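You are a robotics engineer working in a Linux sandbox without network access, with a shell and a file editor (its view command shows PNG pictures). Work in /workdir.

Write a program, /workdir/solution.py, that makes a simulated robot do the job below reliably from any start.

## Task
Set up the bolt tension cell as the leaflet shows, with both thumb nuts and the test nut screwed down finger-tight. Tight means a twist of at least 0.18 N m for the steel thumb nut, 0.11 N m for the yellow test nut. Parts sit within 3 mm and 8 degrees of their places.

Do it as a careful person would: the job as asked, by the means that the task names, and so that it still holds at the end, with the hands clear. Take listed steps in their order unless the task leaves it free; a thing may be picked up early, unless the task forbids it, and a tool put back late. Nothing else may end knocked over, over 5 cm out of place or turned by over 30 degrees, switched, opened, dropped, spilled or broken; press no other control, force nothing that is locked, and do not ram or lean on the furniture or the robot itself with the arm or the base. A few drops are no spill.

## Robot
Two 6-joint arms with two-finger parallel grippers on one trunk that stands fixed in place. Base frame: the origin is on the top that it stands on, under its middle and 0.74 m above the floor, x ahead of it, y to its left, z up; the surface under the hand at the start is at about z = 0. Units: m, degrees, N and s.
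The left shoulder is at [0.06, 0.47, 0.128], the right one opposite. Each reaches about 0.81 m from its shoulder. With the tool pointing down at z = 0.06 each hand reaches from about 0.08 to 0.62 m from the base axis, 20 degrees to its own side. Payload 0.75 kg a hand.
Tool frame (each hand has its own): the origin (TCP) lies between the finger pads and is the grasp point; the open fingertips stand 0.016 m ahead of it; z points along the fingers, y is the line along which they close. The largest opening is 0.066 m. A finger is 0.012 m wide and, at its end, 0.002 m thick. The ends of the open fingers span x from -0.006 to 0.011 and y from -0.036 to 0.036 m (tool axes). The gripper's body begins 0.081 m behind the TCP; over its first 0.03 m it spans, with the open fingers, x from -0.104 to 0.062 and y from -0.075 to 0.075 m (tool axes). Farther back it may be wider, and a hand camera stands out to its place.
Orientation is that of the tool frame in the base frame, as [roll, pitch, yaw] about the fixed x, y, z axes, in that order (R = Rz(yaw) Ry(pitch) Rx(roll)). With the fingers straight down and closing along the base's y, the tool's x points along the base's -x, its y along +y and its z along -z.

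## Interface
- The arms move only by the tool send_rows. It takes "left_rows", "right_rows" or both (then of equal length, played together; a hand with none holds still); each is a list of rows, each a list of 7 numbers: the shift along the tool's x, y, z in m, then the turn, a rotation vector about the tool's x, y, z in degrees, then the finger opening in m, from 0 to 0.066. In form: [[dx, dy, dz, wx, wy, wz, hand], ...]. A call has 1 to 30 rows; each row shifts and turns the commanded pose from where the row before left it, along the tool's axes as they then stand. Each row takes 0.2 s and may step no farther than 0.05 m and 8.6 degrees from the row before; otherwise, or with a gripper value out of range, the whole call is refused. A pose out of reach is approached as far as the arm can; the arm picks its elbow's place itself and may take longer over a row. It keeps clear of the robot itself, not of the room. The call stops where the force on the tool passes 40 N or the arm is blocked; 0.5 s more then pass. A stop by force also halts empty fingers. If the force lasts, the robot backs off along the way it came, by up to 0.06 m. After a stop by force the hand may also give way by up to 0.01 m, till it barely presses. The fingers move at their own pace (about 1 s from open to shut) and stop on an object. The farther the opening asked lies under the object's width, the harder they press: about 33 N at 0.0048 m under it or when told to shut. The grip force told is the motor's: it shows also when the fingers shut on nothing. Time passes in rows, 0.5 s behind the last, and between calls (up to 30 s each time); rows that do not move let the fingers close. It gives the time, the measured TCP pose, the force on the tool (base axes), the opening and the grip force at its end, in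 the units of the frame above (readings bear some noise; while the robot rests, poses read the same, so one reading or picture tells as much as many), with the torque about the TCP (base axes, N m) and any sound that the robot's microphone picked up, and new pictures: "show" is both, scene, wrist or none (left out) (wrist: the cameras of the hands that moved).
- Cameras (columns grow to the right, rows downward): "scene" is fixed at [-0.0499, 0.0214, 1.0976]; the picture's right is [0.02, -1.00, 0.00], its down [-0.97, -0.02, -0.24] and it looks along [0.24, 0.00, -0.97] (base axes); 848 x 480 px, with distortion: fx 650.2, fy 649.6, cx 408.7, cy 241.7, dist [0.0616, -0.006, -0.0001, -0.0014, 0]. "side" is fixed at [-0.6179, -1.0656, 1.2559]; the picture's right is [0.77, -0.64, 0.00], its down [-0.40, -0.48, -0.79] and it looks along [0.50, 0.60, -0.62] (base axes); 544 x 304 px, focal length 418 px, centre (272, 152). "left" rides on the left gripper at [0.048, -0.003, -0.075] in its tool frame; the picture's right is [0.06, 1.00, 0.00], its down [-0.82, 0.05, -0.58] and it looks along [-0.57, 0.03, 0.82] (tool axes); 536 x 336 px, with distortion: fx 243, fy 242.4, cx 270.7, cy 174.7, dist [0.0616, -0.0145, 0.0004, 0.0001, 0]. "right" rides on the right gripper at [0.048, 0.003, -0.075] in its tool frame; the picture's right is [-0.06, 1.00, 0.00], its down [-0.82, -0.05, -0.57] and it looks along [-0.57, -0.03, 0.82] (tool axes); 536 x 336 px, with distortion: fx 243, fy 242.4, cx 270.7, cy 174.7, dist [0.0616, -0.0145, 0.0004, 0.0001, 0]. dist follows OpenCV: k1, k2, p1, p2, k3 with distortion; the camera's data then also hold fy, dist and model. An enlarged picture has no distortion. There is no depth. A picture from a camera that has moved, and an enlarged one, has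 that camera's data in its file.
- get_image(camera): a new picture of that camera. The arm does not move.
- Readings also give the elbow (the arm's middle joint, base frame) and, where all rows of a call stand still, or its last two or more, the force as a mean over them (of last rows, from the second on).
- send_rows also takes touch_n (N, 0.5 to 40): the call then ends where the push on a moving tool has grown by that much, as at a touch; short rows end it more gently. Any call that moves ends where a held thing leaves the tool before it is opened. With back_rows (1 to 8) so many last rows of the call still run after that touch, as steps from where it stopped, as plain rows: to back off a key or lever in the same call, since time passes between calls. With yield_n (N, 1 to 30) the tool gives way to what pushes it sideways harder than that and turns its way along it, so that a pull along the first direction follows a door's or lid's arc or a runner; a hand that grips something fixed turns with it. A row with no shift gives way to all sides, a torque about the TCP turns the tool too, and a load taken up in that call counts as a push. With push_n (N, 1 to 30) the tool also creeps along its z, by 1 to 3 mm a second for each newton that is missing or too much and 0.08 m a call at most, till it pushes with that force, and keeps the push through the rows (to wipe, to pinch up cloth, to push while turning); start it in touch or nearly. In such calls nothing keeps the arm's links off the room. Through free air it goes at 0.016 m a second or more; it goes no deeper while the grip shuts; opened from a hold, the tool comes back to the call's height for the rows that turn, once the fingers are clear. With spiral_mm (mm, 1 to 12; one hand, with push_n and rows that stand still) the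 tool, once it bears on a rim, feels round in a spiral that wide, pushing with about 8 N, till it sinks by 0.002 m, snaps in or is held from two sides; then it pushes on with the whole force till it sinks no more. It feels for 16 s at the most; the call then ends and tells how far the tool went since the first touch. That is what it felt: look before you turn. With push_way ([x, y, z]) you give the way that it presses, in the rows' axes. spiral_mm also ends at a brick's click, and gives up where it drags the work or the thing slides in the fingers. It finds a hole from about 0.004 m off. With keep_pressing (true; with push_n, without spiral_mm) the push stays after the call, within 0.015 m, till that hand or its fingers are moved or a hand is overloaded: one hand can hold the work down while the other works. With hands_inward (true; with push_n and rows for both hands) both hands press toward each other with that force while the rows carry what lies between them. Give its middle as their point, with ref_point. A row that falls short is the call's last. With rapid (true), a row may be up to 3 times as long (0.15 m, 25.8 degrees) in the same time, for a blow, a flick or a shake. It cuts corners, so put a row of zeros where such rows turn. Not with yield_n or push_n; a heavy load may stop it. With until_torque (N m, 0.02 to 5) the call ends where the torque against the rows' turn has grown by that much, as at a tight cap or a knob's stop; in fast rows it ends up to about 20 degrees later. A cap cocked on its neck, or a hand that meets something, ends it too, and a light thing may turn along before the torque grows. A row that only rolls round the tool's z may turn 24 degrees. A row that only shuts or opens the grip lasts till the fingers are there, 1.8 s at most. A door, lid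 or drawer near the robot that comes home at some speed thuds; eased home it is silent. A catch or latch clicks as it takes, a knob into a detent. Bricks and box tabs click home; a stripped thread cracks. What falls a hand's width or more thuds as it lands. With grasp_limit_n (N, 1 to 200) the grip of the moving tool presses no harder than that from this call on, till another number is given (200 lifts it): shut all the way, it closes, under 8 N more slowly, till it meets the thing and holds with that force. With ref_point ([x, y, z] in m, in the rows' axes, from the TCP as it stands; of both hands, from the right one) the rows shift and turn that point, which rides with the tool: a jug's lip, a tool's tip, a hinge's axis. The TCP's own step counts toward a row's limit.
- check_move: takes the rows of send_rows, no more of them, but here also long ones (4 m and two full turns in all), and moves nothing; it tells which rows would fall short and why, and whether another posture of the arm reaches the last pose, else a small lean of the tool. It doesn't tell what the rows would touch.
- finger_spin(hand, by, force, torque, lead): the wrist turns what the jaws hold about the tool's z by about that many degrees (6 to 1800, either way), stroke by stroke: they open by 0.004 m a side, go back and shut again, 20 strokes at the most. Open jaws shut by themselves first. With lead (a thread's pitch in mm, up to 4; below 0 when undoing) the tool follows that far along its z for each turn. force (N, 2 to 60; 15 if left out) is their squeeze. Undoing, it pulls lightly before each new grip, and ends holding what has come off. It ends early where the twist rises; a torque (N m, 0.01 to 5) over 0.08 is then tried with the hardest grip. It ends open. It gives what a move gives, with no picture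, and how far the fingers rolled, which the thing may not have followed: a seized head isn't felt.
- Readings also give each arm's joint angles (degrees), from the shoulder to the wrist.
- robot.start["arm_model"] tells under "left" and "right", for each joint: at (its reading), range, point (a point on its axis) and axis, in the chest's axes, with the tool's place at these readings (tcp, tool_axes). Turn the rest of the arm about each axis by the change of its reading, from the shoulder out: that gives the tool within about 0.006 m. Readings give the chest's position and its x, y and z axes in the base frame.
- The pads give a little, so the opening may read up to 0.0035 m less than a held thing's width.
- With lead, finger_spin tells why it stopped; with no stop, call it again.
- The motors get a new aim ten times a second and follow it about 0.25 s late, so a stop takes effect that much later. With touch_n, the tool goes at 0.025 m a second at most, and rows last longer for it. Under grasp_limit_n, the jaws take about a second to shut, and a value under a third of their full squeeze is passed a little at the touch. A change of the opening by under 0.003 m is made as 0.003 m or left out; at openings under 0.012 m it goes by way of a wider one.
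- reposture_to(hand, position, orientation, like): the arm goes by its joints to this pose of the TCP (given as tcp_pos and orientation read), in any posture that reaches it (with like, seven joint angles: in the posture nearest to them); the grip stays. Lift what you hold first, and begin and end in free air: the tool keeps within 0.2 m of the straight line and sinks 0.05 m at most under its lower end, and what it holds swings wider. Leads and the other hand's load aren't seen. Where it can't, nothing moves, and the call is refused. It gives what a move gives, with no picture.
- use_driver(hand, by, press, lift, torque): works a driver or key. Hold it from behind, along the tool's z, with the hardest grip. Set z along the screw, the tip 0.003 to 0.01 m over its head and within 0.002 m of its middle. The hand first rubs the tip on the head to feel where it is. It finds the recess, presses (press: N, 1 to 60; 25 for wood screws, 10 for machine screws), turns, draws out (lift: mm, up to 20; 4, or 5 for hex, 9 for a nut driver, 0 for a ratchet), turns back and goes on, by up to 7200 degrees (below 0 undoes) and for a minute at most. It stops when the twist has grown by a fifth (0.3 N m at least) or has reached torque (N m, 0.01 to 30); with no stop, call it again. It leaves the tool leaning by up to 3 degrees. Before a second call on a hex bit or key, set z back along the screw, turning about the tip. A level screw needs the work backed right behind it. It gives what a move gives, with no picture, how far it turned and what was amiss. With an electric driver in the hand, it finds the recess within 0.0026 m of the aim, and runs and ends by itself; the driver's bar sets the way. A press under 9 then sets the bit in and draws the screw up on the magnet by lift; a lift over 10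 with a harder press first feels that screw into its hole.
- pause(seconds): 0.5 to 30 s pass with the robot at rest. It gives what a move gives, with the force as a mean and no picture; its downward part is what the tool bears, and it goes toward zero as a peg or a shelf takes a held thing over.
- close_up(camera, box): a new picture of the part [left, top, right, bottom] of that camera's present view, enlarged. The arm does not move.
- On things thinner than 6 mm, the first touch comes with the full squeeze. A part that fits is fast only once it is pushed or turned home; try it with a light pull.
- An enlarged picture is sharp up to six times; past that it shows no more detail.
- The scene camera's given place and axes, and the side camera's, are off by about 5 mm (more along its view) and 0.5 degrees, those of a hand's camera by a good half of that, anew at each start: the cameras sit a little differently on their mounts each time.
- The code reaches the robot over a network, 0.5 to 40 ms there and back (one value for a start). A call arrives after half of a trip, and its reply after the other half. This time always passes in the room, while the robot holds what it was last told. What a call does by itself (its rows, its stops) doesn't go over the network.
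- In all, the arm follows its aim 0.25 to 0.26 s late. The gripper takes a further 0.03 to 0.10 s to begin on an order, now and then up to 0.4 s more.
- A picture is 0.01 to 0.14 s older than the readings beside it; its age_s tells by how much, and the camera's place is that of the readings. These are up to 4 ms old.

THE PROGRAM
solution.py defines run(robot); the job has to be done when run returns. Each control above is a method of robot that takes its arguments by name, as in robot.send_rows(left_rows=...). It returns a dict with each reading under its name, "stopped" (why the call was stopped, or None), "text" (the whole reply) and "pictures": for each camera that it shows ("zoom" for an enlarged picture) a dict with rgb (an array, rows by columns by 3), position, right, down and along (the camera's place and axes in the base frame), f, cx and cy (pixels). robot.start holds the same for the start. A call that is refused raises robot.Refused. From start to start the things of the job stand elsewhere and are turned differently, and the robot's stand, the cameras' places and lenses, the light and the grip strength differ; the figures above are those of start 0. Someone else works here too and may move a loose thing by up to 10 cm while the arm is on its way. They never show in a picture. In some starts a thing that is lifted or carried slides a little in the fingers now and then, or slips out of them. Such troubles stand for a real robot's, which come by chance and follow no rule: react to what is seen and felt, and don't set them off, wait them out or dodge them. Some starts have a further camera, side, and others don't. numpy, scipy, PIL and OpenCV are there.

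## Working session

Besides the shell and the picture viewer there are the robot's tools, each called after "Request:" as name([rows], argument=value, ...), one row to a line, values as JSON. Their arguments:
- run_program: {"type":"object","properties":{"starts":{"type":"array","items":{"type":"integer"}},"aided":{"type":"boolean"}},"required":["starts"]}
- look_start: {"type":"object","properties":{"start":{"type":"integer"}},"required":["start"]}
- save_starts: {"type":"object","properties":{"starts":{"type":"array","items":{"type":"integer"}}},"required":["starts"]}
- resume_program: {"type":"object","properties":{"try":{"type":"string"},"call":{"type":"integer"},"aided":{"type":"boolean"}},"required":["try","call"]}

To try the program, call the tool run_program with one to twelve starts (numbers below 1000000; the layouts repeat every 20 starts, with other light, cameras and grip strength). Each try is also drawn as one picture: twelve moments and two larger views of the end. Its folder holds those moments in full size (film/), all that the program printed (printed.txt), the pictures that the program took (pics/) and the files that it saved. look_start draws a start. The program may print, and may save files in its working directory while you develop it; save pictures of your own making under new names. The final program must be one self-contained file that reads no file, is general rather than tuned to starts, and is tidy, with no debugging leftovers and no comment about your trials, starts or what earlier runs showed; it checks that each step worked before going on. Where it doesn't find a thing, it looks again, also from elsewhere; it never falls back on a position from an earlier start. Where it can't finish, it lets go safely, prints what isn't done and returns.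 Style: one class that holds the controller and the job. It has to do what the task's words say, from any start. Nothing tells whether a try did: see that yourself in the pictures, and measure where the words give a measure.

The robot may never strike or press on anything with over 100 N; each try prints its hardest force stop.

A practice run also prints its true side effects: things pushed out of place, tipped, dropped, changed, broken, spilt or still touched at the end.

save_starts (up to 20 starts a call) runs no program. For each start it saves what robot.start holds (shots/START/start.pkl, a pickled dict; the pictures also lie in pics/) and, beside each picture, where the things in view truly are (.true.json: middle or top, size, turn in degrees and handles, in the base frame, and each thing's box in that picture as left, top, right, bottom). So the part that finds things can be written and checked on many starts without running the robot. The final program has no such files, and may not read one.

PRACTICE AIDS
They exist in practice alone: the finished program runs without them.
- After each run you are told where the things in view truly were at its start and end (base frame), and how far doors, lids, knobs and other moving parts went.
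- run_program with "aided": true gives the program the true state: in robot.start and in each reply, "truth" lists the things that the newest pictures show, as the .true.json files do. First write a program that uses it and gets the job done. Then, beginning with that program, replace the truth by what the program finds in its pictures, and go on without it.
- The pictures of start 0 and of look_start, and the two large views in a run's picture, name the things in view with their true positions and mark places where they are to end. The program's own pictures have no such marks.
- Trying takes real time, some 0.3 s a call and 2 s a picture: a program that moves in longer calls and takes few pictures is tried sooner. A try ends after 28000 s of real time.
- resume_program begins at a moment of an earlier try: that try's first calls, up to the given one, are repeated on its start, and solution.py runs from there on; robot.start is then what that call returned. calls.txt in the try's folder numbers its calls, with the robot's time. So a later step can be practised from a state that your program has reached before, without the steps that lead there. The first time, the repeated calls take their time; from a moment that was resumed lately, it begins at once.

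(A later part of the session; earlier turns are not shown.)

```bash
cd /workdir && sed -n 1,420p src/job.py
```

```text
from core import *
from shapes import *
from robot_model import *
from finder import *

# ------------------------------------------------------------------ the job

HOVER = 3.5
GRIP_POINT = np.array([0, 0, 11.0])
ROLL_BACK, ROLL_ON = -160, 140
SEEN, CLEARLY_SEEN = 0.4, 0.62
SEATING_TORQUE, SPARE_TORQUE = 0.08, 0.1


class Trouble(Exception):
    """A step did not go as planned."""


class TensionCellJob:
    """Drives both arms, keeps track of the parts and builds the cell."""

    def __init__(self, robot):
        self.robot = robot
        self.arms = {side: Record(side=side, opening=WIDEST, lag=np.zeros((2, 6)), mount=None, held=None, grip=None,
                                  errors=np.zeros(len(ERROR_SIZES)), doubt=np.diag(ERROR_SIZES ** 2),
                                  seen_at=None, parked=False) for side in SHOULDERS}
        self.note(robot.start)
        for side, arm in self.arms.items():
            arm.command = arm.reading
            arm.given_mount = inverse(arm.reading) @ make_view(robot.start['pictures'][side]).T
        self.board = self.base = self.leaflet = self.overview = None
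        self.stand = body_of(STAND, np.eye(4))
        self.furniture = [body_of(TABLE, np.eye(4)), self.stand]
        self.steps = leaflet_steps()
        self.parts, self.not_there = [], []
        self.setbacks, self.chance = 0, np.random.default_rng(0)

    def say(self, *words):
        pass

    # -------------------------------------------------------------- moving

    def note(self, reply):
        for side, arm in self.arms.items():
            R = Rotation.from_euler('xyz', reply[side + '_orientation'], degrees=True).as_matrix()
            arm.reading = frame(R, 1000 * np.array(reply[side + '_tcp_pos']))
            arm.q, arm.posture = joints_for(side, arm.reading), list(reply[side + '_joint angles'])
            arm.width = 1000 * reply[side + '_grip_width']
            arm.twist = -np.dot(reply[side + '_moment'], R[:, 2])
        return reply

    def true_pose(self, arm, reading=None):
        """Where the tool really is, by what the hand camera has taught about this arm."""
        reading = arm.reading if reading is None else reading
        return nudge(error_terms(arm.side, joints_for(arm.side, reading)) @ arm.errors, reading[:3, 3]) @ reading

    def reading_for(self, arm, pose):
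        reading = pose
        for _ in range(4):
            reading = nudge(difference(pose, self.true_pose(arm, reading)), reading[:3, 3]) @ reading
        return reading

    def reachable(self, arm, pose):
        return self.true_pose(arm, within_reach(arm.side, self.reading_for(arm, pose)))

    def rows_to(self, arm, *commands):
        """Rows through these commanded poses, rounded as the robot rounds them."""
        rows = []
        for goal in commands:
            start, step = arm.command, difference(goal, arm.command)
            n = int(max(np.linalg.norm(step[:3]) / 45, np.linalg.norm(step[3:]) / (8 * DEG))) + 1
            for k in range(n):
                row = inverse(arm.command) @ blend(start, goal, (k + 1) / n)
                rows.append(self.row(arm, row[:3, 3], turn_vector(row[:3, :3]) / DEG))
        return rows

    def rows_rolling(self, arm, degrees, pace):
        n = int(abs(degrees) / pace) + 1
        return [self.row(arm, np.zeros(3), Z * degrees / n) for _ in range(n)]

    def row(self, arm, move, twist):
        move, twist = np.round(move, 1), np.round(twist, 2)
        arm.command = arm.command @ frame(turn(twist * DEG), move)
        return [*(move / 1000).tolist(), *twist.tolist(), arm.opening / 1000]

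    def play(self, arm, rows, **options):
        """Returns whether the torque that was asked for ended the rows; raises at any other stop."""
        for first in range(0, len(rows), 30):
            reply = self.note(self.robot.send_rows(**{arm.side + '_rows': rows[first:first + 30]}, **options))
            if reply['stopped'] or 'commanded pose is now' in reply['text']:
                if 'left the tool' in reply['text']:
                    self.lose(arm)
                self.anchor(arm)
                if 'torque grew' in reply['text']:
                    return True
                raise Trouble(f"the {arm.side} arm stopped: {reply['stopped']}")
        return False

    def send(self, arm, commands):
        self.play(arm, self.rows_to(arm, *commands))

    def anchor(self, arm):
        """Sets the command outright to one that holds the arm where it is."""
        arm.command = self.lead(arm, arm.q, 0)
        angles = Rotation.from_matrix(arm.command[:3, :3]).as_euler('xyz', degrees=True)
        self.note(self.robot.reposture_to(hand=arm.side, position=(arm.command[:3, 3] / 1000).tolist(),
                                          orientation=angles.tolist(), like=arm.posture))

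    def lead(self, arm, q, way):
        """The command that brings the joints to q when they turn this way (-1, 1, or 0 to hold)."""
        lag = joint_lag(arm.side, q, arm.held.kind.mass if arm.held else 0) + arm.lag
        return chain(arm.side, q + lag.mean(0) + way * (lag[1] - lag[0]) / 2)[0]

    def learn_lag(self, arm, q, way):
        short = np.clip(q - arm.q, -0.6 * DEG, 0.6 * DEG) * (np.abs(way) > 0.9)
        arm.lag = 0.95 * arm.lag + short * np.where([way < 0, way > 0], 0.35, 0.2)

    def follow(self, arm, goals, speed):
        """Goes through true poses in straight lines at about `speed` mm a row."""
        start, q, commands = arm.reading, arm.q, []
        for goal in goals:
            end = self.reading_for(arm, goal)
            q0, q1 = q, joints_for(arm.side, end)
            if joint_room(q1) < min(joint_room(q0), 0) - 4:
                raise Trouble(f"a pose is out of the {arm.side} arm's reach")
            n = int(max(np.linalg.norm(difference(end, start)[:3]), 4 * np.abs(q1 - q0).max() / DEG) / speed) + 1
            shares = np.arange(1, n + 1) / n
            for share in shares if n < 3 else np.r_[0.3 / n, shares[:-1], 1 - 0.4 / n, 1 - 0.1 / n, 1]:
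                last, q = q, joints_for(arm.side, between(arm.side, start, end, share))
                way = np.where(np.abs(q1 - q0) > 0.12 * DEG, np.sign(q - last), 0)
                commands.append(self.lead(arm, q, way))
            start = end
        self.send(arm, commands + commands[-1:])
        return q, way

    def creep(self, arm, goal, spot, within, tries, yaw_lever, height_share=0.25):
        """Brings a spot of the tool's frame to its goal. Any joint that turns scatters a little,
        so each correction uses only those that are worth it. Returns the weighted miss in mm."""
        weights = np.array([1, 1, height_share, 20, 20, yaw_lever])
        for attempt in range(tries + 1):
            now = self.true_pose(arm) @ frame(p=spot)
            miss = difference(goal @ frame(p=spot), now) * weights
            self.say('   creep', miss / weights * [1, 1, 1, 57.3, 57.3, 57.3], round(np.linalg.norm(miss), 2))
            if np.linalg.norm(miss) < within or attempt == tries:
                break
            _, points, axes = chain(arm.side, arm.q)
            J = np.array([np.r_[np.cross(a, now[:3, 3] - p), a] * weights for p, a in zip(points, axes)]).T
            scatter = (J ** 2).sum(0) * JOINT_SCATTER ** 2
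            steps = [np.linalg.lstsq(J * used, miss, rcond=1e-6)[0] * used for used in JOINT_CHOICES]
            step = min(steps, key=lambda s: ((J @ s - miss) ** 2).sum() + scatter @ (s != 0))
            q, way = arm.q + step, np.sign(step)
            n = 2 + int(np.linalg.norm(miss / weights) / 2)
            self.send(arm, [self.lead(arm, q - step * k / n, way) for k in range(n - 1, -1, -1)])
            self.learn_lag(arm, q, way)
        return np.linalg.norm(miss)

    def swung(self, arm, pose, height):
        """The pose that a turn of the shoulder alone makes of this one, so much higher."""
        _, points, axes = chain(arm.side, joints_for(arm.side, pose))
        angle = height / np.cross(axes[1], pose[:3, 3] - points[1])[2]
        return nudge(np.r_[0, 0, 0, axes[1] * angle], points[1]) @ pose

    def dip(self, arm, depth):
        """Lowers the tool by the shoulder alone, which keeps its aim best."""
        step = np.eye(6)[1] * (joints_for(arm.side, self.swung(arm, arm.reading, -depth)) - arm.q)
        n = 2 + int(depth / 1.2)
        self.send(arm, [self.lead(arm, arm.q + step * k / n, np.sign(step)) for k in range(n + 1)])

    def set_fingers(self, arm, opening):
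        arm.opening = float(np.clip(opening, 0, WIDEST))
        self.send(arm, [arm.command] * 2)

    def relax(self, arm):
        self.send(arm, [self.lead(arm, arm.q, 0)] * 2)

    def obstacles(self, *skip):
        return [b for b in self.furniture + self.parts if all(b is not s for s in skip)]

    def clearance(self, points, *skip):
        return min(gap(b, points).min() for b in self.obstacles(*skip))

    def travel(self, arm, goal, speed=22):
        """Rises as far as the things on the way demand, crosses over and sinks to the goal."""
        for other in self.arms.values():
            if other is not arm and not other.parked:
                self.park(other)
        arm.parked = False
        self.cross(arm, goal, speed)

    def rise(self, arm, height):
        self.follow(arm, [self.reachable(arm, raised(self.true_pose(arm), height))], 6)

    def cross(self, arm, goal, speed):
        """Passes in front of the robot's stand and over all else, and keeps above the tallest loose part
        all the way, since any of them may have been moved."""
        start = self.true_pose(arm)
        arm.lag *= 0.5
        points = hand_points(max(arm.width, arm.opening))
        if arm.held:
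            points = np.vstack([points, apply(arm.grip, arm.held.kind.hull)])
        q0, q1 = joints_for(arm.side, [start, goal])
        n = 3 + int(max(np.linalg.norm((goal - start)[:2, 3]) / 12, np.abs(q1 - q0).max() / DEG / 8))
        poses = np.array([between(arm.side, start, goal, share) for share in np.linspace(0, 1, n)])
        obstacles = self.obstacles(arm.held, self.stand)
        if np.linalg.norm((goal - start)[:2, 3]) > 40:
            tops = [apply(p.T, p.kind.hull)[:, 2].max() for p in self.parts if not p.fitted and p is not arm.held]
            obstacles.append(body_of(TABLE, shift(z=min(max(tops, default=0), 80) - 8)))
        bends, forward = arch(np.r_[0, detours(poses, points, [self.stand], X)[1:-1], 0])
        poses[:, 0, 3] += forward
        crests, lifts = arch(detours(poses, points, obstacles, Z))
        corners = [self.reachable(arm, raised(poses[k], lifts[k])) for k in sorted(bends | crests) if lifts[k] + forward[k] > 0]
        self.follow(arm, corners + [goal], speed)
        if np.linalg.norm((self.true_pose(arm) - goal)[:3, 3]) > 15:
            raise Trouble(f'something holds the {arm.side} arm up')

    def park(self, arm):
        side = np.sign(SHOULDERS[arm.side][1])
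        self.cross(arm, shift(250, side * 680, 230) @ spin(Z, side * 45) @ DOWN, 28)
        arm.parked = True

    # -------------------------------------------------------------- looking with a hand

    def hand_view(self, arm, focus=None, across=70):
        """A picture of the hand camera, whole or enlarged around a point, placed by the arm's model."""
        whole = make_view(self.robot.start['pictures'][arm.side])
        box = [0, 0, *whole.size.tolist()]
        if focus is not None:
            whole.T = self.true_pose(arm) @ arm.mount
            box = crop_box(whole, focus, across)
        view = make_view(self.robot.close_up(camera=arm.side, box=box)['pictures']['zoom'])
        if arm.mount is not None:
            view.T = arm.mount
            shadow = np.zeros(view.rgb.shape[:2], np.uint8)
            for outline in both_fingers(FINGER_SHADOW, max(arm.width - 1.5, 0)):
                cv2.fillPoly(shadow, [np.clip(project(view, outline), -3e4, 3e4).astype(np.int32)], 1)
            reach = int(2 + view.f / 150)
            view.shadow = cv2.dilate(shadow, np.ones((2 * reach + 1,) * 2))
            view.between = arm.width / 2 - 0.5
            view.hand = inverse(arm.mount)
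            view.T = self.true_pose(arm) @ arm.mount
        return view

    def find_mount(self, arm):
        """Measures the camera's place on the hand from the fingers' outlines at three openings."""
        shots = []
        for opening in (WIDEST, 40, 18):
            self.set_fingers(arm, opening)
            view = self.hand_view(arm)
            view.T = arm.given_mount
            edges = [e for f in both_fingers(FINGER, arm.width) for e in zip(f, f[1:])]
            view.only = body_of(shape({'lines': edges}), np.eye(4))
            shots.append(view)
        camera = body_of(None, arm.given_mount, spread(3, 3, 3, 0.3, 0.3, 0.3))
        fit(shots, [v.only for v in shots], camera, (10, 8, 5, 3, 2, 1.2, 0.8))
        arm.mount = camera.T
        self.say('mount', difference(camera.T, arm.given_mount) * [1, 1, 1, 57.3, 57.3, 57.3], agreement(shots, [v.only for v in shots]))
        self.set_fingers(arm, WIDEST)

    def look(self, arm, subject=None, focus=None, across=70):
        """Takes pictures, and from them the pose of what the hand holds, of the hand and of the subject."""
        views = [self.hand_view(arm)] + ([] if focus is None else [self.hand_view(arm, focus, across)])
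        if arm.held:
            self.fit_held(arm, views)
        if not self.fit_hand(arm, views, subject, 0):
            self.fit_hand(arm, views, subject, np.diag(BOARD_PUSHED ** 2))
        for view in views:
            view.T = self.true_pose(arm) @ arm.mount
        if arm.held:
            arm.held.T = self.held_pose(arm)
        return views

    def fit_hand(self, arm, views, subject, more_doubt):
        """Updates the arm's errors, as a Kalman filter does; returns False if the views tell against the fit."""
        moved = 90 if arm.seen_at is None else np.linalg.norm(arm.q - arm.seen_at) / DEG
        keep = np.r_[np.ones(len(ERROR_SIZES) - 6), [0.95 * np.exp(-moved / 25)] * 6]
        arm.errors = arm.errors * keep
        arm.doubt = arm.doubt * np.outer(keep, keep) + np.diag((1 - keep ** 2) * ERROR_SIZES ** 2)
        arm.seen_at = arm.q
        terms, before = error_terms(arm.side, arm.q), arm.doubt + more_doubt
        doubt = terms @ before @ terms.T
        guess = self.true_pose(arm)
        carried = [body_of(arm.held.shape, guess @ arm.grip)] if arm.held else []
        trials = []
        for start in self.hand_starts(arm, views[0], guess, doubt, carried):
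            hand = body_of(None, start, np.linalg.cholesky(doubt), guess)
            bodies = [body_of(b.shape, b.T, b.free, b.prior) for b in self.landmarks(arm)]
            for view in views:
                view.T = start @ arm.mount
            fit(views[:1], bodies, hand, (6, 4, 2.5), carried, 5)
            trials.append((agreement(views[:1], bodies, carried)[0], len(trials), hand, bodies))
        _, _, hand, bodies = max(trials)
        for view in views:
            view.T = hand.T @ arm.mount
        carried = [body_of(arm.held.shape, hand.T @ arm.grip)] if arm.held else []
        fit(views, bodies, hand, (3, 1.8, 1.1, 0.8), carried)
        score, count = agreement(views, bodies, carried)
        self.say('  look', arm.side, round(score, 2), count, difference(hand.T, guess) * [1, 1, 1, 57.3, 57.3, 57.3], np.sqrt(np.diag(hand.covariance)) * [1, 1, 1, 57.3, 57.3, 57.3])
        if score < 0.48:
            return count < 1000
        gain = before @ terms.T @ np.linalg.inv(doubt)
        arm.errors = arm.errors + gain @ difference(hand.T, guess)
        arm.doubt = before - 0.95 * gain @ (doubt - hand.covariance) @ gain.T
        for known, fitted in zip(self.landmarks(arm), bodies):
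            if known is subject:
                known.T = fitted.T
        return True

    def landmarks(self, arm):
        return [self.board, self.base] + [p for p in self.parts if p is not arm.held]

    def hand_starts(self, arm, view, guess, doubt, carried):
        """Poses to start the fit from; a pose that is much in doubt is first searched for in the picture."""
        sizes = np.sqrt(np.diag(doubt))
        reach = 2.5 * view.f * (np.linalg.norm(sizes[:2]) / (guess[2, 3] + 60) + np.linalg.norm(sizes[3:5]))
        starts = [guess]
        for roll in (-4, 0, 4) if sizes[5] > DEG else (0,) if reach > 8 else ():
            view.T = guess @ arm.mount @ spin(Z, roll)
            bodies = self.landmarks(arm)
            edges = [visible_edges(view, b, bodies + carried, 4) for b in bodies]
            pixels, normals = np.vstack([e.pixels for e in edges]), np.vstack([e.normals for e in edges])
            if len(pixels) > 20:
                for _, (u, v) in best_shifts(view, pixels, normals, min(reach, 45), 2.0, 2):
                    starts.append(view.T @ frame(turn(np.array([v, -u, 0]) / view.f)) @ inverse(arm.mount))
        return starts

    def fit_held(self, arm, views):
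        """Measures how the part sits in the fingers, where it may have slid or swung."""
        tool = self.true_pose(arm)
        free = spread(1.5, 0.5, 1.0, 1.0, 3, 2, tool)
        part = best_fit(views, arm.held.shape, [tool @ arm.grip], free)
        if part.match < CLEARLY_SEEN:
            slides = [tool @ nudge(np.array([x, 0, z, 0, swing * DEG, 0]), GRIP_POINT) @ arm.grip
                      for x in (0, -4, 4) for z in (0, -3, 3, 6) for swing in (0, -12, 12)]
            slid = best_fit(views, arm.held.shape, slides, free)
            part = slid if slid.match > part.match + 0.1 else part
        self.say('  held', round(part.match, 2), difference(inverse(tool) @ part.T, arm.grip) * [1, 1, 1, 57.3, 57.3, 57.3])
        if part.match < 0.3:
            raise Trouble(f'the {arm.held.kind.name} is not seen in the fingers')
        arm.grip = inverse(tool) @ part.T

    def inspect(self, arm, part, across, guesses=(), rest=None):
        """Looks at a part, which is where it was thought to be or at one of the guesses, or else is given up.
        If it is about as high as the pose `rest` and looks as if it lay like that, it is taken to."""
        views = self.look(arm, part, part.T[:3, 3], across)
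        others = [b for b in self.landmarks(arm) if b is not part]
        found = best_fit(views, part.shape, [part.T, *guesses], part.free, others)
        self.say('  inspect', part.kind.name, round(found.match, 2), difference(found.T, part.T) * [1, 1, 1, 57.3, 57.3, 57.3])
        if found.match < SEEN:
            self.give_up(part, 'is not where it was expected')
        if rest is not None and abs(found.T[2, 3] - rest[2, 3]) < 2.2:
            resting = best_fit(views, part.shape, [rest], spread(1, 1, 0.05, 0.1, 0.1, 3), others)
            self.say('  resting', round(resting.match, 2), difference(resting.T, found.T) * [1, 1, 1, 57.3, 57.3, 57.3])
            if resting.match > found.match - 0.05:
                part.T = part.prior = found.T = resting.T
        if np.linalg.norm(difference(found.T, part.T) * [1, 1, 1, 10, 10, 10]) > 2:
            part.T = part.prior = found.T

    def calibrate(self, arm):
        """Learns the arm's errors from views of the board in different postures."""
        side = np.sign(SHOULDERS[arm.side][1])
        y = self.base.T[1, 3]
        for k, (x, out, z, yaw, pitch) in enumerate(((300, 110, 170, 0, 0), (300, 110, 170, -60, 0), (300, 230, 150, 50, 0),
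                                                    (370, 290, 130, -40, -20), (230, 280, 130, -90, 15), (300, 90, 150, -60, -20))):
            self.travel(arm, shift(x, side * max(side * y + out, 60), z) @ spin(Z, side * yaw) @ spin(Y, pitch) @ DOWN)
            if k == 0:
                self.find_mount(arm)
            self.look(arm)

    # -------------------------------------------------------------- looking for the parts

    def scene_view(self, focus):
        box = crop_box(self.overview, focus, 0)
        view = make_view(self.robot.close_up(camera='scene', box=box)['pictures']['zoom'])
        view.T = self.overview.T
        return view

    def find_board(self):
        """Takes an overview and fits the scene camera to the board, whose first pose fixes the map."""
        for _ in range(3):
            view = make_view(self.robot.get_image(camera='scene')['pictures']['scene'])
            camera = body_of(None, view.T, spread(5, 5, 8, 0.5, 0.5, 0.5))
            board = body_of(shape(vars(BOARD), vars(BASE)), search_board(view), spread(30, 30, 0, 0, 0, 3))
            fit([view], [board], None, (4, 2.5))
            fit([view], [board], camera, (3, 1.8, 1.1, 0.8))
            self.say('board', board.T[:3, 3], agreement([view], [board]))
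            if agreement([view], [board])[0] > SEEN:
                break
        else:
            raise Trouble('the board with the base is not seen')
        if self.board is None:
            self.board, self.base = body_of(BOARD, board.T), body_of(BASE, board.T)
            self.leaflet = body_of(LEAFLET, board.T @ LEAFLET_ON_BOARD, spread(8, 20, 0, 0, 0, 1.5))
            fit([view], [self.leaflet], None, (10, 6, 3, 1.5))
            self.furniture += [self.board, self.base, self.leaflet]
        view.T = self.board.T @ inverse(board.T) @ view.T
        self.overview = view

    def missing(self):
        """The kinds of which fewer parts are known than the cell needs."""
        kinds = {s.kind.name: s.kind for s in self.steps}.values()
        return [k for k in kinds if sum(p.kind is k for p in self.parts) < sum(s.kind is k for s in self.steps)]

    def remember(self, part):
        part.T = part.prior = standard_pose(part.kind, part.T)
        lean = 0.3 if tilt(part.T) < 1 else 3
        part.free, part.fitted = spread(1.5, 1.5, lean / 2, lean, lean, 2), False
        self.parts.append(part)
        self.say(' found', part.kind.name, part.T[:3, 3], round(tilt(part.T)), round(getattr(part, 'match', 0), 2))

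    def forget(self, part):
        self.parts = [p for p in self.parts if p is not part]

    def give_up(self, part, reason):
        self.forget(part)
        self.not_there.append(part)
        raise Trouble(f'the {part.kind.name} {reason}')

    def lose(self, arm):
        self.forget(arm.held)
        arm.held = None
```

```bash
cd /workdir && sed -n 420,700p src/job.py
```

```text
        arm.held = None

    def is_behind_robot(self, point, eye):
        sight = np.linspace(point, eye, 60)
        joints = [[*chain(arm.side, arm.q)[1], arm.reading[:3, 3]] for arm in self.arms.values() if arm.parked]
        links = np.vstack([np.linspace(points[:-1], points[1:], 12).reshape(-1, 3) for points in joints])
        return gap(self.stand, sight).min() < 12 or np.linalg.norm(sight[:, None] - links, axis=2).min() < 55

    def search(self, whole, enlarge, tries, before=None):
        """Goes through what stands out in a view till no part is missing, first for parts that lie flat,
        then for those that lean on something. Doubtful finds come last."""
        def is_new(part):
            return (any(part.kind is k for k in self.missing())
                    and all(gap(p, part.T[:3, 3]) > 2 or p.fitted for p in self.parts))

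        def unexplained(count):
            fresh = (point for point in points[:tries] if self.missing()
                     and not any(covers(p, point, eye) for p in self.parts if not p.fitted))
            return islice(fresh, count)

        eye, doubtful = whole.T[:3, 3], []
        points = [p for p in blobs(whole, self.board, self.leaflet, before) if not self.is_behind_robot(p, eye)]
        wood = warmth(whole, apply(self.board.T, np.c_[rectangle(700, 200), [BOARD_TOP] * 4])).mean()
        for leaning, count in ((False, tries), (True, 12)):
            for point in unexplained(count):
                part = recognise(enlarge(point), point, self.missing(), [self.board, self.base, *self.parts], wood, leaning)
                self.say('   blob', point[:2], leaning, part and (part.kind.name, round(part.match, 2), round(part.score, 2), round(tilt(part.T))))
                if part is None or part.match < SEEN or hidden(self.leaflet, part.T[None, :3, 3], eye)[0]:
                    continue
                misses = sum(p.kind is part.kind and np.linalg.norm((p.T - part.T)[:3, 3]) < 12 for p in self.not_there)
                part.score /= 1 + misses
                if part.match > CLEARLY_SEEN + 0.08 * misses and is_new(part):
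                    self.remember(part)
                else:
                    doubtful.append(part)
        for part in sorted(doubtful, key=lambda p: -p.score):
            if is_new(part):
                self.remember(part)

    def survey(self):
        """With the arms out of the way, checks the known loose parts from above and looks for the others."""
        for arm in self.arms.values():
            if not arm.parked:
                self.park(arm)
        before = self.overview
        self.find_board()
        for part in [p for p in self.parts if not p.fitted]:
            others = [b for b in (self.board, self.base, *self.parts) if b is not part]
            seen = best_fit([self.scene_view(part.T[:3, 3])], part.shape, [part.T], part.free, others)
            self.say('   still', part.kind.name, round(seen.match, 2))
            if seen.match < SEEN:
                self.forget(part)
        self.search(self.overview, self.scene_view, 70, before)

    def search_cell(self, arm, step):
        """Looks whether the step's part is already somewhere between its entry and its seat."""
        views = self.look(arm, None, self.station(step, step.seat)[:3, 3], 110)
        part = best_fit(views, step.kind.shape, self.way_in(step), spread(1, 1, 1.5, 2, 2, 15), self.landmarks(arm))
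        self.say('  in the cell', round(part.match, 2), part.T[:3, 3])
        if part.match > 0.5:
            part.kind = step.kind
            self.remember(part)

    def sweep(self, step):
        """Looks for the step's part with the hand cameras, on the cell and all over the board."""
        for along in (0, 150, -150, 300, -300):
            for x in (260, 360):
                spot = np.array([x, self.board.T[1, 3] + along, 190])
                arm = self.arms['left' if spot[1] > 0 else 'right']
                self.travel(arm, self.reachable(arm, frame(DOWN[:3, :3], spot)))
                whole = self.look(arm)[0]
                self.search(whole, lambda point: self.hand_view(arm, point, 130), 8)
                if self.loose(step.kind):
                    return
        raise Trouble(f'the {step.kind.name} is not found')

    # -------------------------------------------------------------- planning

    def loose(self, kind):
        return [p for p in self.parts if p.kind is kind and not p.fitted]

    def guide(self, step):
        return next((p for p in self.parts if p.kind is step.guide and p.fitted), self.base)

    def station(self, step, height):
        """The pose of the step's part at this height on the axis that leads it in."""
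        axis = self.guide(step).T @ shift(step.x)
        return frame(self.base.T[:3, :3], axis[:3, 3] + axis[:3, 2] * (height - axis[2, 3]) / axis[2, 2])

    def seat(self, step):
        return self.base.T @ shift(step.x, 0, step.seat)

    def way_in(self, step):
        turns = range(0, 60, 20) if step.kind is TEST_NUT else [0]
        return [self.station(step, z) @ spin(Z, a) for z in np.arange(step.seat, step.entry + 2, 3) for a in turns]

    def has_arrived(self, part, step, short=1.5):
        """Whether a part is on its seat, or no more than `short` above it, or a nut anywhere on its thread."""
        T = inverse(self.seat(step)) @ part.T
        half = step.kind.step / 2
        turned = abs((np.arctan2(T[1, 0], T[0, 0]) / DEG + half) % step.kind.step - half)
        return (np.hypot(*T[:2, 3]) < 2.5 and tilt(T) < 6 and (turned < 8 or step.lead > 0)
                and -2 < T[2, 3] < (step.entry - step.seat + 0.5 if step.lead else short))

    def grasps(self, part, pitches, rises=(0, 2, 3.5)):
        """Tool poses in the part's frame, each with the width it closes on and a cost.
        Pitched, higher and wider ones cost more; the fingers have to close about level."""
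        kind, found = part.kind, []
        centred = len(pitches) == 1
        for (yaw, width), pitch in product(kind.grips, pitches):
            T = (shift(z=kind.height / 2 - kind.depth + 4.5) @ spin(Z, yaw) @ spin(Y, pitch) @ DOWN
                 @ shift(0 if centred else -1.5, 0, -GRIP_POINT[2]))
            pose = part.T @ T
            cost = (min(abs(pitch), 30) / 18) ** 2 + (kind is TEST_NUT and width > kind.grips[0][1]) * 5
            if pose[2, 2] < -0.5 and abs(pose[2, 1]) < (0.55 if tilt(part.T) < 45 else 0.15):
                found += [Record(T=inverse(part.T) @ raised(pose, rise), width=width, within=0.7 if centred else 1.2,
                                 cost=cost + 0.5 * rise) for rise in rises]
        return found

    def plan(self, part, goals, grasps, lift):
        """The best arm, grasp and goal such that the hand gets to both ends and `lift` above them, or None.
        After setbacks chance has a say, so that what has failed is not simply repeated."""
        known = {}

        def crowding(pose, width):
            key = (*np.round(pose[:3].ravel(), 1), width)
            if key not in known:
                points, body = apply(pose, hand_points(min(width + 12, WIDEST))), apply(pose, HAND_BODY)
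                known[key] = (np.inf if self.clearance(points, part) < 0.5
                              else 0.3 * max(6 - self.clearance(points + 6 * Z, part), 0) ** 2
                              + 0.1 * max(8 - self.clearance(body, part), 0) ** 2
                              + 0.01 * max(30 - gap(self.stand, body).min(), 0) ** 2)
            return known[key]

        if not grasps:
            return None
        tools = np.array([g.T for g in grasps])
        picks, places = part.T @ tools, np.array(goals) @ tools[:, None]
        options = []
        for arm in self.arms.values():
            swing = np.abs(joints_for(arm.side, places)[..., 5] - joints_for(arm.side, picks)[:, None, 5])
            costs = ((self.strain(arm, picks, 45) + [g.cost for g in grasps])[:, None]
                     + self.strain(arm, places, lift) + 0.05 * swing + self.setbacks * self.chance.random((len(grasps), 1)))
            options += [(costs[i, j], arm, i, j) for i, j in zip(*np.nonzero(np.isfinite(costs)))]
        best = Record(cost=np.inf)
        for cost, arm, i, j in sorted(options, key=lambda o: o[0]):
            if cost >= best.cost:
                break
            for pose in (picks[i], places[i, j]):
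                if cost < best.cost:
                    cost += crowding(pose, grasps[i].width)
            if cost < best.cost:
                best = Record(cost=cost, arm=arm, start=part.T, grasp=grasps[i], goal=goals[j])
        return best if np.isfinite(best.cost) else None

    def strain(self, arm, poses, lift):
        """A cost that grows as poses, and those above them, near the arm's limits."""
        sample = frame(DOWN[:3, :3], poses.reshape(-1, 4, 4)[0, :3, 3])
        wrist_error = apply(self.reading_for(arm, sample), -LINKS[5]) - apply(sample, -LINKS[5])
        q = joints_for(arm.side, frame(p=wrist_error) @ np.array([poses, raised(poses, lift)]))
        room = joint_room(q).min(0)
        return np.where((room > 7) & (poses[..., 2, 2] < -0.5),
                        (np.maximum(28 - room, 0) / 12) ** 2 + 0.1 * q[0, ..., 5] ** 2, np.inf)

    def plan_fitting(self, part, step):
        if tilt(part.T) > 45:
            return None
        goals = [self.seat(step) @ spin(Z, a) for a in range(0, 360, part.kind.step)]
        grasps = self.grasps(part, (0,) if step.lead else (0, -10, 10, -20, 20))
        return self.plan(part, goals, grasps, max(step.entry - step.seat + 25, 40))

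    def free_spots(self, part, near):
        """Points on the board with room for the part and the fingers, the nearest to a place first."""
        grid = np.array([(x, y, BOARD_TOP) for x in range(-360, 361, 30) for y in range(-105, 106, 30)], float)
        spots = apply(self.board.T, grid[outside(rectangle(800, 260), grid) < -part.kind.radius - 6])
        things = [body_of(FITTINGS, self.board.T), self.base, self.leaflet] + [p for p in self.parts if p is not part]
        spots = spots[np.min([gap(b, spots + 3 * Z) for b in things], 0) > part.kind.radius + 15]
        return spots[np.argsort(np.linalg.norm(spots[:, :2] - near[:2], axis=1))]

    def plan_move(self, part, step):
        """A move to a free spot that stands the part up, or brings it to an arm that can fit it.
        A part that is upside down goes on its side first."""
        kind, now = part.kind, part.T
        steep = (35, 40, 45, 50, 55) if tilt(now) < 135 else (125, 130, 135, 140, 145)
        pitches = [side * p for p in ((0, 10, 20, 30) if tilt(now) < 45 else steep) for side in (1, -1)]
        faces = [kind.faces[0][0]] if tilt(now) < 135 else [face for face, _ in kind.faces if 45 < tilt(face) < 135]
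        starts = [now] + [now @ spin(X, 180)] * (kind.flips and tilt(now) > 45)
        plans = []
        for spot in self.free_spots(part, np.array([215.0, 0]))[:60]:
            goals = [frame(p=spot) @ spin(Z, yaw) @ face for face in faces for yaw in range(0, 360, 15)]
            goals = [shift(z=resting_height(kind, T, [self.board]) + 4 - spot[2]) @ T for T in goals]
            for part.T in starts:
                plan = self.plan(part, goals, self.grasps(part, pitches), 40)
                if plan and tilt(plan.goal) < 45:
                    part.T = raised(plan.goal, -4)
                    onward = self.plan_fitting(part, step)
                    plan.cost += onward.cost if onward else np.inf if tilt(now) < 45 else 30
                plans += [plan] if plan and np.isfinite(plan.cost) else []
            if sum(p.cost < 30 for p in plans) >= 5:
                break
        part.T = now
        if not plans:
            self.give_up(part, 'cannot be taken where it seems to be')
        return min(plans, key=lambda p: p.cost)

    # -------------------------------------------------------------- picking and placing

    def pick(self, arm, part, grasp):
        def over(height):
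            pose = part.T @ grasp.T
            up = unit(Z - pose[:3, 1] * pose[2, 1])
            depth = (apply(part.T, part.kind.hull) @ up).max() - apply(pose, [3, 0, 16]) @ up
            return frame(p=up * (depth + height)) @ pose

        planned = part.prior = part.T
        arm.opening = min(grasp.width + 24, WIDEST)
        self.travel(arm, over(30))
        self.inspect(arm, part, 80, [part.T @ spin(X, 180)] * (not part.kind.flips and part.kind is not BOLT))
        if part.T[:3, 2] @ planned[:3, 2] < 0.9:
            raise Trouble(f'the {part.kind.name} lies another way than it seemed')
        arm.opening = min(grasp.width + 12, WIDEST)
        self.follow(arm, [over(6)], 8)
        self.inspect(arm, part, 55)
        self.creep(arm, over(6), GRIP_POINT, 1.5, 2, 10)
        self.follow(arm, [raised(part.T @ grasp.T, 1)], 4)
        self.creep(arm, part.T @ grasp.T, GRIP_POINT, grasp.within, 5, 10, 0.7)
        self.say(' grasp miss', difference(inverse(part.T) @ self.true_pose(arm), grasp.T) * [1, 1, 1, 57.3, 57.3, 57.3])
        self.grip(arm, grasp.width)
        arm.held, arm.grip = part, inverse(self.true_pose(arm)) @ part.T
        arm.grip[1, 3] = inverse(grasp.T)[1, 3]
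        self.rise(arm, 20)
        self.look(arm, None, self.held_pose(arm)[:3, 3], 55)

    def grip(self, arm, width):
        self.set_fingers(arm, 0)
        self.say(' width', arm.width, width)
        if not width - 5 < arm.width < width + 3:
            raise Trouble(f'the {arm.side} hand did not get a proper grip')

    def held_pose(self, arm):
        return self.true_pose(arm) @ arm.grip

    def line_up(self, arm, step, turned):
        """Brings the held part's lower end to just over where it first meets the cell; returns the miss."""
        def entry():
            return self.station(step, step.entry) @ turned

        foot = np.array([0, 0, -step.kind.height / 2])
        self.travel(arm, self.reachable(arm, raised(entry(), 25) @ inverse(arm.grip)))
        self.look(arm, self.guide(step), apply(entry(), foot) + 15 * Z, 80)
        self.follow(arm, [self.swung(arm, entry() @ inverse(arm.grip), HOVER + 2.5)], 5)
        for _ in range(4):
            self.look(arm, self.guide(step), apply(entry(), foot) + 4 * Z, 60)
            aim = (arm, self.swung(arm, entry() @ inverse(arm.grip), HOVER), apply(arm.grip, foot))
            miss = self.creep(*aim, 0.9, 0, step.kind.lever)
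            if miss < 0.9:
                break
            miss = self.creep(*aim, 0.6, 4, step.kind.lever)
        return miss

    def work_down(self, arm, pose, slack, pushes):
        """Lowers the held part to a pose, and where it sticks, pushes and wiggles; returns how far above it stays.
        The arm is soft, so a push is given by how many mm the command lies beyond the part."""
        def above():
            return self.held_pose(arm)[2, 3] - pose[2, 3]

        self.follow(arm, [raised(pose, -2) @ inverse(arm.grip)], 2.5)
        self.say('  pressed', difference(self.held_pose(arm), pose) * [1, 1, 1, 57.3, 57.3, 57.3], self.robot.last[arm.side + '_contact_force'])
        for push in pushes:
            if above() > slack:
                self.follow(arm, [raised(pose, -max(push - above(), 3)) @ inverse(arm.grip)], 2.5)
                self.say('  pushed', difference(self.held_pose(arm), pose) * [1, 1, 1, 57.3, 57.3, 57.3], self.robot.last[arm.side + '_contact_force'])
            if above() > slack:
                self.wiggle(arm, 2.5)
                self.say('  wiggled', difference(self.held_pose(arm), pose) * [1, 1, 1, 57.3, 57.3, 57.3], self.robot.last[arm.side + '_contact_force'])
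        return above()

    def wiggle(self, arm, size):
        middle = arm.command
        angles = np.arange(12) * 60 * DEG
        twists = [[size * np.cos(a), size * np.sin(a), 0, 0, 0, size * np.sin(1.5 * a) / 40] for a in angles]
```

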